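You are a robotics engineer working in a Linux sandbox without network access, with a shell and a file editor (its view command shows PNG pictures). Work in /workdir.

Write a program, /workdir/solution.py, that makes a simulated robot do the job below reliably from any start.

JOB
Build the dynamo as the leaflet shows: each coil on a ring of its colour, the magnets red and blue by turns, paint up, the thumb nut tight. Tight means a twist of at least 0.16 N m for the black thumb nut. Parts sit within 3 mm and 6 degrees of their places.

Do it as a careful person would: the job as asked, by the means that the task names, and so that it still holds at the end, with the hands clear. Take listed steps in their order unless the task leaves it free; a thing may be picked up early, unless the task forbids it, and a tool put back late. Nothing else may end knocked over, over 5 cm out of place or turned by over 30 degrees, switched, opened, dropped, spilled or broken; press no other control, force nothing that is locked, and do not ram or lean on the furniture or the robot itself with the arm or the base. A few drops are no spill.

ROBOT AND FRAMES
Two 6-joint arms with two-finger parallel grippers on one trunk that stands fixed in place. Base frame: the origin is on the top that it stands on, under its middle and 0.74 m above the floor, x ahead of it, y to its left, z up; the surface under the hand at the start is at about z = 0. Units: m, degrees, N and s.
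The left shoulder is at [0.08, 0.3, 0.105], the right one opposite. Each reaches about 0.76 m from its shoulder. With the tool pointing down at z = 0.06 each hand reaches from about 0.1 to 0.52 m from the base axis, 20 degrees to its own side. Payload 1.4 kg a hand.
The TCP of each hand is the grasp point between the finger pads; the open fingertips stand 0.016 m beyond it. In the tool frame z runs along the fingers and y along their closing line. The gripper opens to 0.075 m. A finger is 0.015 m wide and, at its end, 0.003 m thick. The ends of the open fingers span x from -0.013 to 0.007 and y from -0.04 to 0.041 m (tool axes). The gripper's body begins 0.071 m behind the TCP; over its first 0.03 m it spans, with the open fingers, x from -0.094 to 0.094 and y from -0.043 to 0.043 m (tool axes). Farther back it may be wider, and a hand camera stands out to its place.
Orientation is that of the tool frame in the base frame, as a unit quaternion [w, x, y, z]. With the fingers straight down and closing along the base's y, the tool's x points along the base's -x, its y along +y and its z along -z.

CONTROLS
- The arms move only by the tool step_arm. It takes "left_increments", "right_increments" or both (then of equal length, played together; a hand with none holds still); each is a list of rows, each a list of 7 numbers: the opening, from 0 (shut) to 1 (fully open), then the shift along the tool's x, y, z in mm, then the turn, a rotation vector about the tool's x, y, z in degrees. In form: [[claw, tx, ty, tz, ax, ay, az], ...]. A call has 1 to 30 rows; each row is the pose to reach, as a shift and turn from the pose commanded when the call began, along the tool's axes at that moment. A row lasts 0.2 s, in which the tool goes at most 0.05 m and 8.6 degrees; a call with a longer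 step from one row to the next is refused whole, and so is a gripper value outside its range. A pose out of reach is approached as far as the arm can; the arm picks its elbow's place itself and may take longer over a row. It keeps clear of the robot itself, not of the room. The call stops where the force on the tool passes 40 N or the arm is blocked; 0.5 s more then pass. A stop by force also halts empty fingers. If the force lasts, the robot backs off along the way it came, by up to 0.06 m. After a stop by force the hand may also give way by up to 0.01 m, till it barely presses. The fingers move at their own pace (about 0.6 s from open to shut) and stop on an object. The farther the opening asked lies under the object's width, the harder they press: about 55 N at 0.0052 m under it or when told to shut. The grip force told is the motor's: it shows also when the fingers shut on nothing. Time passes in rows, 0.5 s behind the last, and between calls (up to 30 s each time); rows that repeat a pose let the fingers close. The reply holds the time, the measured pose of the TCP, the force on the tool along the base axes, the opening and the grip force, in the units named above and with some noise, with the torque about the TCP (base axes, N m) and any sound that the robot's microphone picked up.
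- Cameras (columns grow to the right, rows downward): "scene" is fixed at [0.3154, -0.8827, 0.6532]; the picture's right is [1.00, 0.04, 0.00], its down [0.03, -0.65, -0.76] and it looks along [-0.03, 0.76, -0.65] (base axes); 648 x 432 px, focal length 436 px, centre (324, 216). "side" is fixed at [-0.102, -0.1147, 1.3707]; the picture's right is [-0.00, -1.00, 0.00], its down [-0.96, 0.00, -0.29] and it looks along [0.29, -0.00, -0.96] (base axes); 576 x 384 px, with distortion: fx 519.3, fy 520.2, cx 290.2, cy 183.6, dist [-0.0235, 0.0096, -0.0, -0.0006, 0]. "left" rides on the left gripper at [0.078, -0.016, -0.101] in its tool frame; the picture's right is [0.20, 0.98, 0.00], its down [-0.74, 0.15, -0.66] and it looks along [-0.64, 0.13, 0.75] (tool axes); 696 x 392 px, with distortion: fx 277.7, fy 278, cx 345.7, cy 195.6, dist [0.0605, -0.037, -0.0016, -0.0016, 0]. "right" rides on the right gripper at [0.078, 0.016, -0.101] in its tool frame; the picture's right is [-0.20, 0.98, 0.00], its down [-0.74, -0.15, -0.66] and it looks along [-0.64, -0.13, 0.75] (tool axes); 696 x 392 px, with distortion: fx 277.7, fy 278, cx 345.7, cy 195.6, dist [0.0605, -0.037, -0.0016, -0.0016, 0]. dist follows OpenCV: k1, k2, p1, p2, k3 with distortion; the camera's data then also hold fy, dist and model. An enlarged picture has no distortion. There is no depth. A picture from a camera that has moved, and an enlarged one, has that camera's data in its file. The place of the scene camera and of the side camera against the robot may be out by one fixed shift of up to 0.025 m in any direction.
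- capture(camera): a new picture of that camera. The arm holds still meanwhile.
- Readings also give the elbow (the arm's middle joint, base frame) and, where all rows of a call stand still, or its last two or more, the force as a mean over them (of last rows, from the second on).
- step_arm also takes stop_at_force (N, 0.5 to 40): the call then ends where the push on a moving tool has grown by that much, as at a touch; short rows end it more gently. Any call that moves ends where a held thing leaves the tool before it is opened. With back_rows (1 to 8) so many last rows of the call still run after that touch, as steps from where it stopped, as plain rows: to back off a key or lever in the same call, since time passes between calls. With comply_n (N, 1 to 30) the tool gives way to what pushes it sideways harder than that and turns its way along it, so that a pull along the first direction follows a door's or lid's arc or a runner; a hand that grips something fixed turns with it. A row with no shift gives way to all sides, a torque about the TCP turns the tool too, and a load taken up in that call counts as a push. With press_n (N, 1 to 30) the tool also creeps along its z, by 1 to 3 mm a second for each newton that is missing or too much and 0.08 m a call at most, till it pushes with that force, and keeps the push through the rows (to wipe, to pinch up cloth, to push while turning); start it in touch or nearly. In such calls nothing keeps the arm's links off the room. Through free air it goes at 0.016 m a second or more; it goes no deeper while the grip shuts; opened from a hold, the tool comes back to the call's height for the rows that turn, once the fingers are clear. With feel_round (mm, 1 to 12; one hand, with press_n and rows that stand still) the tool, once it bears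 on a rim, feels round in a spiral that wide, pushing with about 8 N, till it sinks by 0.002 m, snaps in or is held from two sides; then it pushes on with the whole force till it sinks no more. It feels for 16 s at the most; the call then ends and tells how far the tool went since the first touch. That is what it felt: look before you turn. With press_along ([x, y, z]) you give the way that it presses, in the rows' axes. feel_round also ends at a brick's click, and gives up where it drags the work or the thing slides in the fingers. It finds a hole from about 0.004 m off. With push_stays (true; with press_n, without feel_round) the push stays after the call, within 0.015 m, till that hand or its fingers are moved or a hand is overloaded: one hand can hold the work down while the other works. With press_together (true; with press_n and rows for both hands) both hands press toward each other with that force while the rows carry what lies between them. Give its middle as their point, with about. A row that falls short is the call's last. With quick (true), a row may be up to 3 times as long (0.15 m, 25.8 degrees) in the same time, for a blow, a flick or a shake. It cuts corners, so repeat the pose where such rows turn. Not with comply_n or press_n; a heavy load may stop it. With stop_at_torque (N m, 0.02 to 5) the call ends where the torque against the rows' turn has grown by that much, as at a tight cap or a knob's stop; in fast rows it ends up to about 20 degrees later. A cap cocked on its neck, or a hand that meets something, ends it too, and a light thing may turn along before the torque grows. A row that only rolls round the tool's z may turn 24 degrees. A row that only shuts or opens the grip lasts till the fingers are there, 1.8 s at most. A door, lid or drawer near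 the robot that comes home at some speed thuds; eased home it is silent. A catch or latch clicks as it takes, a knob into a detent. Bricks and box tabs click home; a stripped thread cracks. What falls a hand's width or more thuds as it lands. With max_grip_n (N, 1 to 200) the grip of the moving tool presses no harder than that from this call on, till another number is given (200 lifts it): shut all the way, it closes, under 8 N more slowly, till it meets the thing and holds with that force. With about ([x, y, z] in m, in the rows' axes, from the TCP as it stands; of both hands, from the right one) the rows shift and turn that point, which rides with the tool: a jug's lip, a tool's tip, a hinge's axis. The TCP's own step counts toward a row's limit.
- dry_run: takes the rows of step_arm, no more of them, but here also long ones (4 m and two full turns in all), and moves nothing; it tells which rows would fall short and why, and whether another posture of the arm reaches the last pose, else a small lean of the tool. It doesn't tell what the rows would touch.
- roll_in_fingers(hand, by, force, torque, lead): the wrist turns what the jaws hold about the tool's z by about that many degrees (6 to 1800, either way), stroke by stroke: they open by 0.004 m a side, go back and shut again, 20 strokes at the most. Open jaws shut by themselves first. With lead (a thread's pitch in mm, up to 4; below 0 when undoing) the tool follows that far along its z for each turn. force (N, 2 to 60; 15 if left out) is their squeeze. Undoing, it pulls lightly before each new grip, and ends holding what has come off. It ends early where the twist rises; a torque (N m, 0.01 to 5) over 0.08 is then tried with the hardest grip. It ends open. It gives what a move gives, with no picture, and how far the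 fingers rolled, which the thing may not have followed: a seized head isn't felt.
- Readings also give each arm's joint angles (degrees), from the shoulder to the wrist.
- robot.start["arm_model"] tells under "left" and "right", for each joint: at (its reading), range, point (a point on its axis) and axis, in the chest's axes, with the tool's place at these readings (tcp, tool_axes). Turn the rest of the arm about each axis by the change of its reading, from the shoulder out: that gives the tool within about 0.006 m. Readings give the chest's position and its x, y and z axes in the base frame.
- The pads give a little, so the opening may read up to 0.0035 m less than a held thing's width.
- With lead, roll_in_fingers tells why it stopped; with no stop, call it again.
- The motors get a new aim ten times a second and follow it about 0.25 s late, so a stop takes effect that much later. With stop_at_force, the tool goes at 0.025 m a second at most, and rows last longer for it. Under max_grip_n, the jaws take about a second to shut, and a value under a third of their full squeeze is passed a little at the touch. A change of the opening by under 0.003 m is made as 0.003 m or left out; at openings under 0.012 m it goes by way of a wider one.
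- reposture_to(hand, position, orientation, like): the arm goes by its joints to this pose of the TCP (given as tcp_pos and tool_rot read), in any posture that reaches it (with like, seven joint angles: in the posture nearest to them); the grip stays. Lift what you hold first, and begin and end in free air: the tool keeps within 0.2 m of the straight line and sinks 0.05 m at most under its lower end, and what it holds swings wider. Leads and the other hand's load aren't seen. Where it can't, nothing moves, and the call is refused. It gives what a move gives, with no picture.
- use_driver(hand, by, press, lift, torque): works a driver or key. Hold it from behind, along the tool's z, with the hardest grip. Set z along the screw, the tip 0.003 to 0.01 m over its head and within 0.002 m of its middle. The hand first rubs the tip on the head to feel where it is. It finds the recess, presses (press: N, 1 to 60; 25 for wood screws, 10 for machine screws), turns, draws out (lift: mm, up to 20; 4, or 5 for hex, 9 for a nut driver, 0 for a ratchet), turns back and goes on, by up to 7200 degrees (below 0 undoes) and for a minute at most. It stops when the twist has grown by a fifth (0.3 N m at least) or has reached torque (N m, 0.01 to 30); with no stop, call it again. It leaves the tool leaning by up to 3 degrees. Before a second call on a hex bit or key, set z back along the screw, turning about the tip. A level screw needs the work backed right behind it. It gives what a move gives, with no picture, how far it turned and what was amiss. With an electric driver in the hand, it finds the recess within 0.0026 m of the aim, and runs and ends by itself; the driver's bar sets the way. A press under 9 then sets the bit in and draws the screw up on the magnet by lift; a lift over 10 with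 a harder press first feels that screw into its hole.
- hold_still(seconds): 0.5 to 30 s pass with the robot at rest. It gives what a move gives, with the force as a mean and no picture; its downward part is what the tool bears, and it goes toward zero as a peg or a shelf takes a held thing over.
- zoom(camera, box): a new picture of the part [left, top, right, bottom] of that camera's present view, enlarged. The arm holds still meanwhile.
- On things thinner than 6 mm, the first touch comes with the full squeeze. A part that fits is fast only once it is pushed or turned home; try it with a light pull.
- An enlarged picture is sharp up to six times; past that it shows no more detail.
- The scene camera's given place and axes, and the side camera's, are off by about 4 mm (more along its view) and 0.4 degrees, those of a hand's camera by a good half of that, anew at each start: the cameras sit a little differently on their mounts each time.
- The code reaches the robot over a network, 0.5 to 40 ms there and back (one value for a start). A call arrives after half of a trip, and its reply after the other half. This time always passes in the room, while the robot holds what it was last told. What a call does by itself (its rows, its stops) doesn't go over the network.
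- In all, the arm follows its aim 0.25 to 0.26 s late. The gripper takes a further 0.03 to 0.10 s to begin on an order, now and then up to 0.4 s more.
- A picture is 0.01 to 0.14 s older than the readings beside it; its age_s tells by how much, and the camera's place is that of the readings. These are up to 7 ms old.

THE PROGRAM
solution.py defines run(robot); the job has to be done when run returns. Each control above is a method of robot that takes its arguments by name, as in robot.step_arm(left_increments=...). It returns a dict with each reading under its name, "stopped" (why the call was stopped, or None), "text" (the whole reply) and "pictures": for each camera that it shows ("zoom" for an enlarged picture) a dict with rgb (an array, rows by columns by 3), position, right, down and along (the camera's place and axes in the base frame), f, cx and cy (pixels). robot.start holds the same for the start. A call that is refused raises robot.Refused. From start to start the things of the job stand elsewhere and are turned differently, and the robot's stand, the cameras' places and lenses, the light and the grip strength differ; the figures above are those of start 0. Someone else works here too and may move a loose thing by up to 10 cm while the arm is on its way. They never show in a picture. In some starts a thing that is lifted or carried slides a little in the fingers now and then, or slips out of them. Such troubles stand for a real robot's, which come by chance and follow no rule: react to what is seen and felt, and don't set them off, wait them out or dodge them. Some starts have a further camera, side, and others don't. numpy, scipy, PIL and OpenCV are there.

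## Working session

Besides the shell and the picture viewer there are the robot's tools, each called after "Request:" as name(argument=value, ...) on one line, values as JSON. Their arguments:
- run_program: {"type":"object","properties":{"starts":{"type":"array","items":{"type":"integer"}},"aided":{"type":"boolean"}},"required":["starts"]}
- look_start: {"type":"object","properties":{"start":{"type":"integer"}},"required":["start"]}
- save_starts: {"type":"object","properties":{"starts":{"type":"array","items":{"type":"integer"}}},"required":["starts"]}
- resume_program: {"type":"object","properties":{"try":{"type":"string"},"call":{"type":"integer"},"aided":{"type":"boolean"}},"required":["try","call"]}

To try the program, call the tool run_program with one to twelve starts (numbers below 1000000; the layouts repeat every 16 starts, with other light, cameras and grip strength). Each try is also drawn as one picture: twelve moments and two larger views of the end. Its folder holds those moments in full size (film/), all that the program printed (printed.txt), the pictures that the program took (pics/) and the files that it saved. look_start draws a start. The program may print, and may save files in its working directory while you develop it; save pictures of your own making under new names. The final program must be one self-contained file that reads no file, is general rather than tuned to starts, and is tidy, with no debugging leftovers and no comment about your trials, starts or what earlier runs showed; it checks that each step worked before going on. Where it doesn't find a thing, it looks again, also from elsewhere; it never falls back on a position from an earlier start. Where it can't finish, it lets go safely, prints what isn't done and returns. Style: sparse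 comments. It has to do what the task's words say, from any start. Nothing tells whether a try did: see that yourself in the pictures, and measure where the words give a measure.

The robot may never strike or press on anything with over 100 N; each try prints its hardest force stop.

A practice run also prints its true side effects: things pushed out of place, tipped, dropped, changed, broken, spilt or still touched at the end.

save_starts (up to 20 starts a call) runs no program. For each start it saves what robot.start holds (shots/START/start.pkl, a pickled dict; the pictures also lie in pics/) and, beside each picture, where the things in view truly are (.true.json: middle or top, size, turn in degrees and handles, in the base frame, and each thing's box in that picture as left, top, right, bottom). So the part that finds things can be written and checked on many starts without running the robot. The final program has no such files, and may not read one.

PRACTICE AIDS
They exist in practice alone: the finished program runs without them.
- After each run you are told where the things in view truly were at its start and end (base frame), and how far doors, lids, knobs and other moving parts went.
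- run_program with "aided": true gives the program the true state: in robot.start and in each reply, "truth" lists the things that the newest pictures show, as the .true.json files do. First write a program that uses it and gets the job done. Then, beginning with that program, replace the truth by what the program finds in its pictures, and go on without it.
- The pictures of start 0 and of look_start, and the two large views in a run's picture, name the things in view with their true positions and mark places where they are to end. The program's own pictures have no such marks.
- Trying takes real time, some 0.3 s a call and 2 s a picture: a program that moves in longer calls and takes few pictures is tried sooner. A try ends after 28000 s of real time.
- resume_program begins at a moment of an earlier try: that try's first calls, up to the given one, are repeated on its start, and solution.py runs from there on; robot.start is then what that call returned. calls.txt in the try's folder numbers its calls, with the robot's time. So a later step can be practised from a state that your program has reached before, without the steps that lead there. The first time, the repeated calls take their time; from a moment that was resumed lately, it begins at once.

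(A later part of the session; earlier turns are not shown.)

View /workdir/v/chk_028a.png

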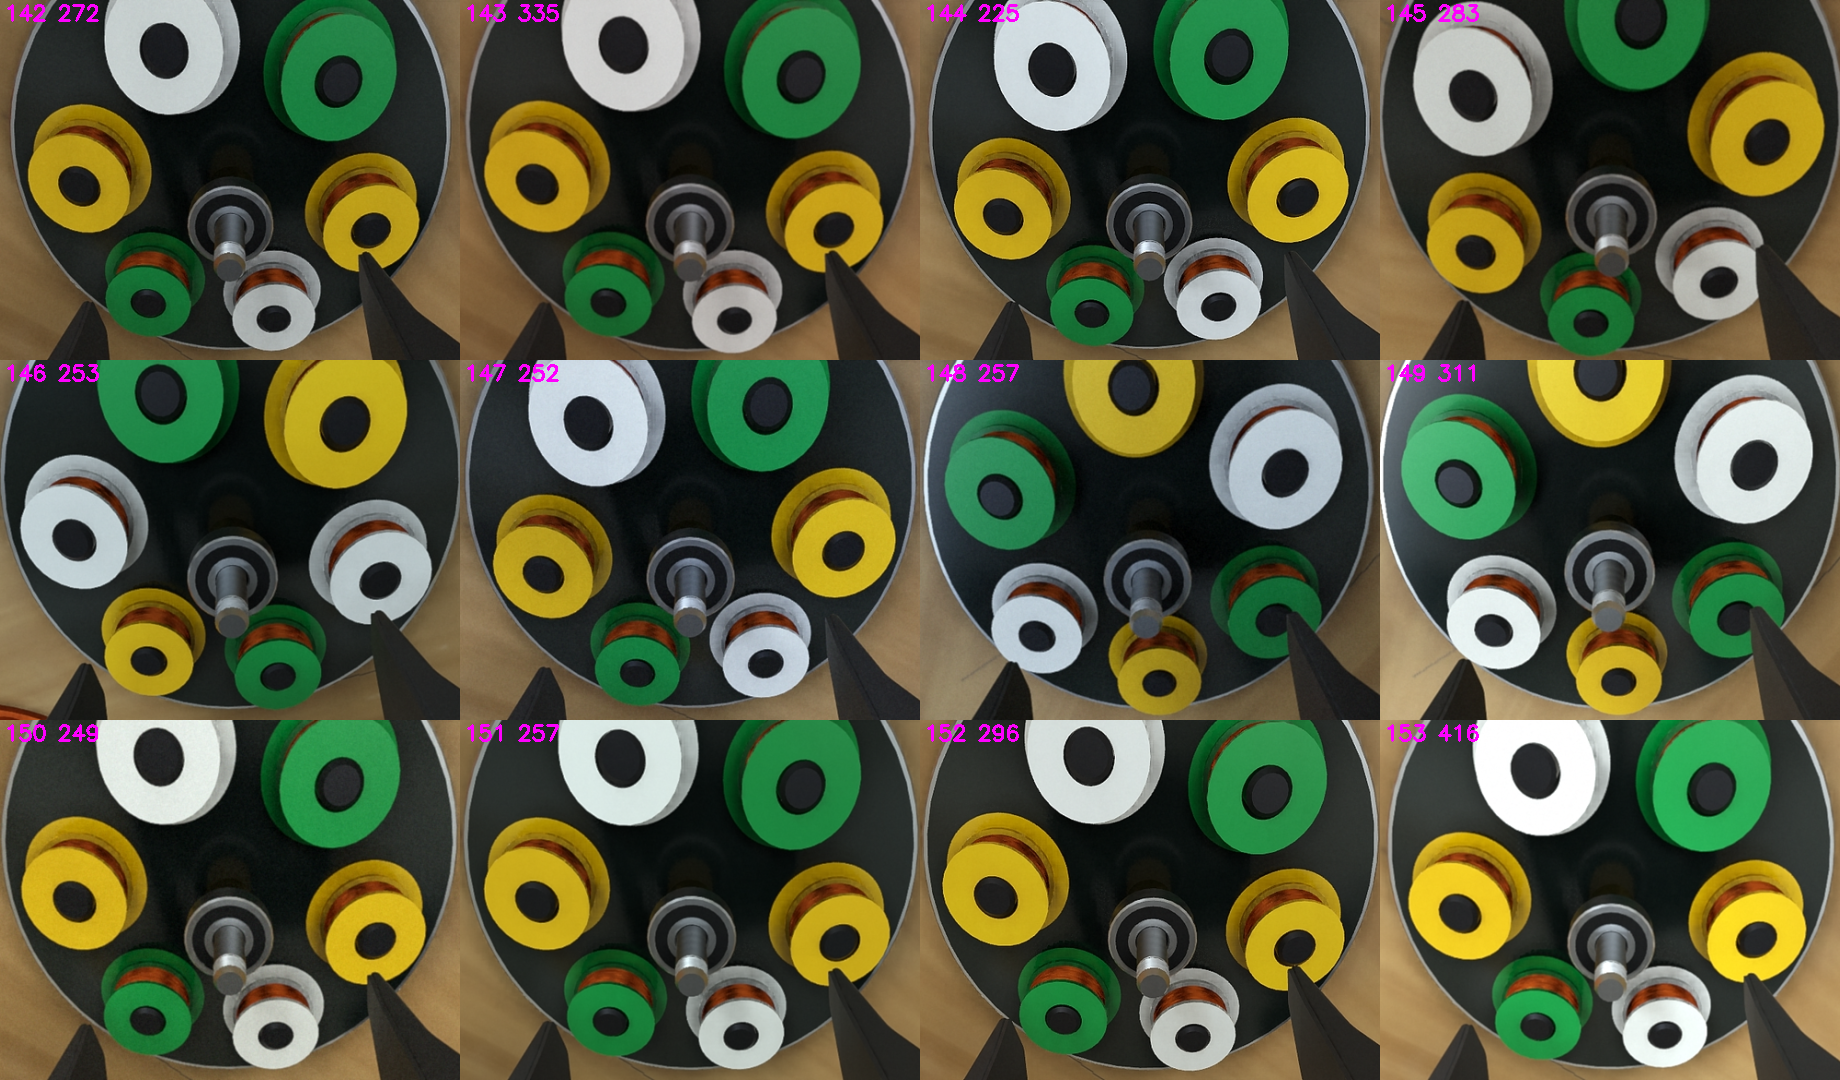

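View /workdir/v/chk_028b.png

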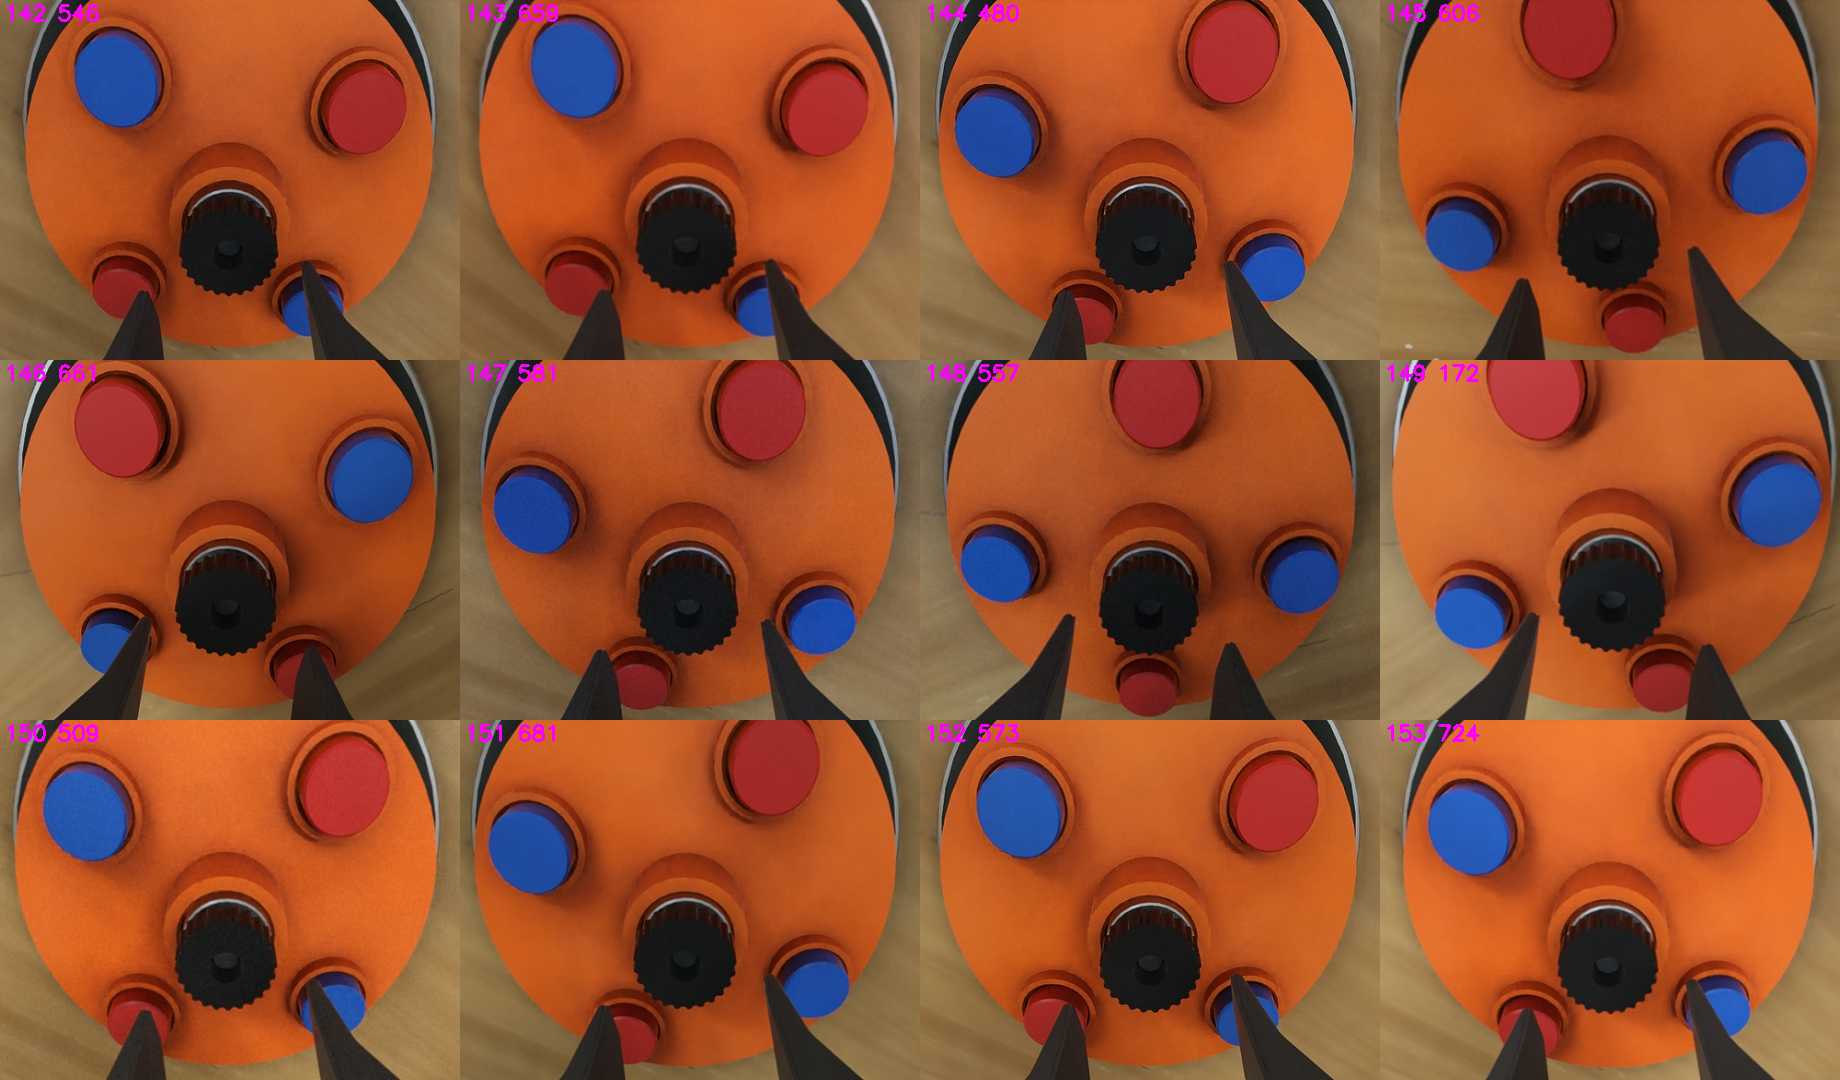

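View /workdir/v/a.png

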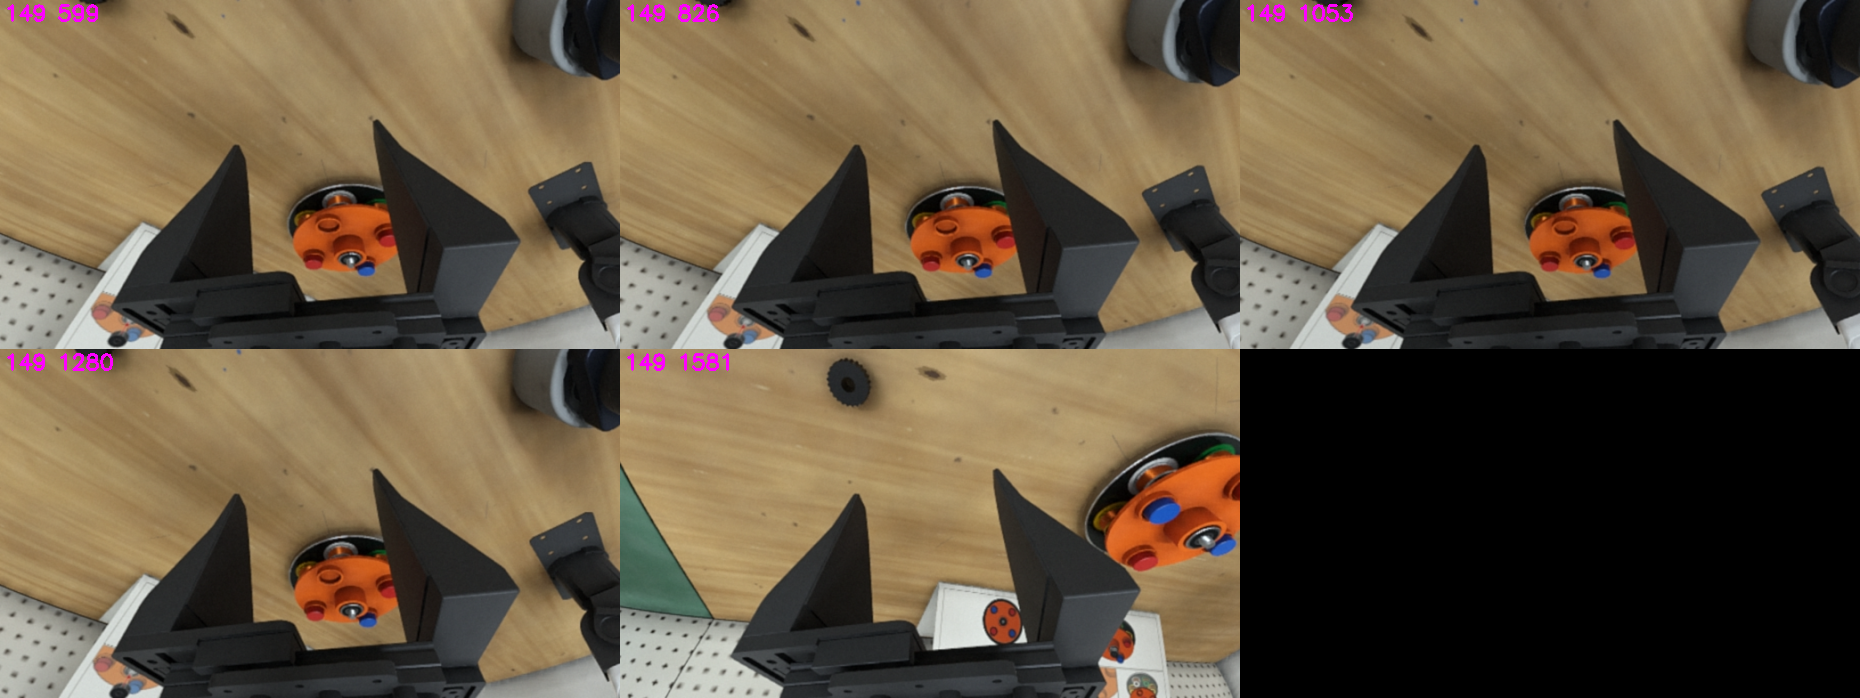

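```bash
cd /workdir && cmp solution.py bak/13/solution.py && echo SAME && python3 -m py_compile solution.py && wc -l solution.py && grep -nE "open\(|pickle|truth|imwrite|\.save\(|np\.load|json" solution.py | head; echo ---; grep -nE "^\s*#|  # " solution.py | head -60; echo ---; grep -n "^import\|^from" solution.py; ls
```

```text
SAME
2043 solution.py
---
84:# A rim is a level circle on a part (origin: the middle of its foot). The part's own colour is
85:# found `inset` mm from it. `arc` is the stretch in view: its middle, counted from the side
86:# that faces the camera, and its half width. Only plain rims serve for the first, wide search.
382:# The share of the points on the plain rims that lie on an edge, their number, and that share for all rims.
465:# A part seen from any side: the tones that give it away, the least score of a true match, its
466:# cylinders (radius, foot, top), and bands of tone that face down (-1), outward (0) or up (1).
1104:            # It seemed upright from afar but not from close by, so it may be leaning on something.
1176:        # Print and shadows hide some of the leaflet, so its whole width is laid where it fits best.
1242:# How high above a part's foot the fingertips take it, how wide it is there, how the hand may lean
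1243:# when it mounts the part, and the opening with which the fingertips can press on the part's top.
1324:            # A wide load may tip in the fingers, so its rim is taken to hang lower.
1431:# Rounds of looks over the table: how far out the hand is, a shift of its headings, and its roll.
1570:        # The rotor has play on the shaft and tips toward its heavier side.
1646:# Where a part belongs on another, the height at which it starts to go in, and how far above its
1647:# place the fingers have to let it go.
1650:# The thread's pitch, and twists in N m. A reading of TIGHT leaves 0.16 well covered after the wrist's friction.
1849:            # A first turn, so that the thread holds the nut when the fingers open.
2013:        # Opposite pockets in turn, to keep the rotor in balance.
---
2:import re
3:from collections import namedtuple
4:from functools import lru_cache
5:from itertools import combinations, product
7:import cv2
8:import numpy as np
9:from scipy.ndimage import gaussian_filter1d, minimum_filter1d
10:from scipy.optimize import linear_sum_assignment
11:from scipy.spatial.transform import Rotation
V.py
V0.py
__pycache__
bak
build.py
cal1.py
cal10.pkl
cal14.pkl
cal2.py
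cal3.py
cal4.py
cal5.py
cal6.pkl
caps.py
chk.py
col.py
col2.py
dbg.py
dev.py
dr.py
events.py
ex
exl.py
exp_head.py
fake.py
fing.py
fits.py
ins.py
lay.py
lg.sh
lm.py
m1.pkl
m1.py
m2.py
m3.py
m4.py
m5.py
m6.py
meas0.py
mkex.py
mkset.py
mont.py
p1_geo.py
p2_vis.py
p3_arm.py
p4_bench.py
p5_move.py
p6_look.py
p7_job.py
pics
rec.py
replay.py
runs
seq.py
sets
sets.py
shots
solution.py
start0
t1.py
t10.py
t11.py
t12.py
t13.py
t14.py
t15.py
t16.py
t17.py
t17.sh
t18.py
t19.py
t2.py
t20.py
t21.py
t22.py
t23.py
t23.sh
t24.py
t25.py
t26.py
t27.py
t28.py
t29.py
t3.py
t30.py
t31.py
t4.py
t5.py
t6.py
t7.py
t8.py
t9.py
t_survey.py
t_tip.py
tr.py
truth.py
v
vz.py
wides.py
x_drop.py
x_dry.py
x_fine.py
x_late.py
x_near.py
x_nut.py
x_short.py
x_slip.py
x_survey.py
x_torque.py
```

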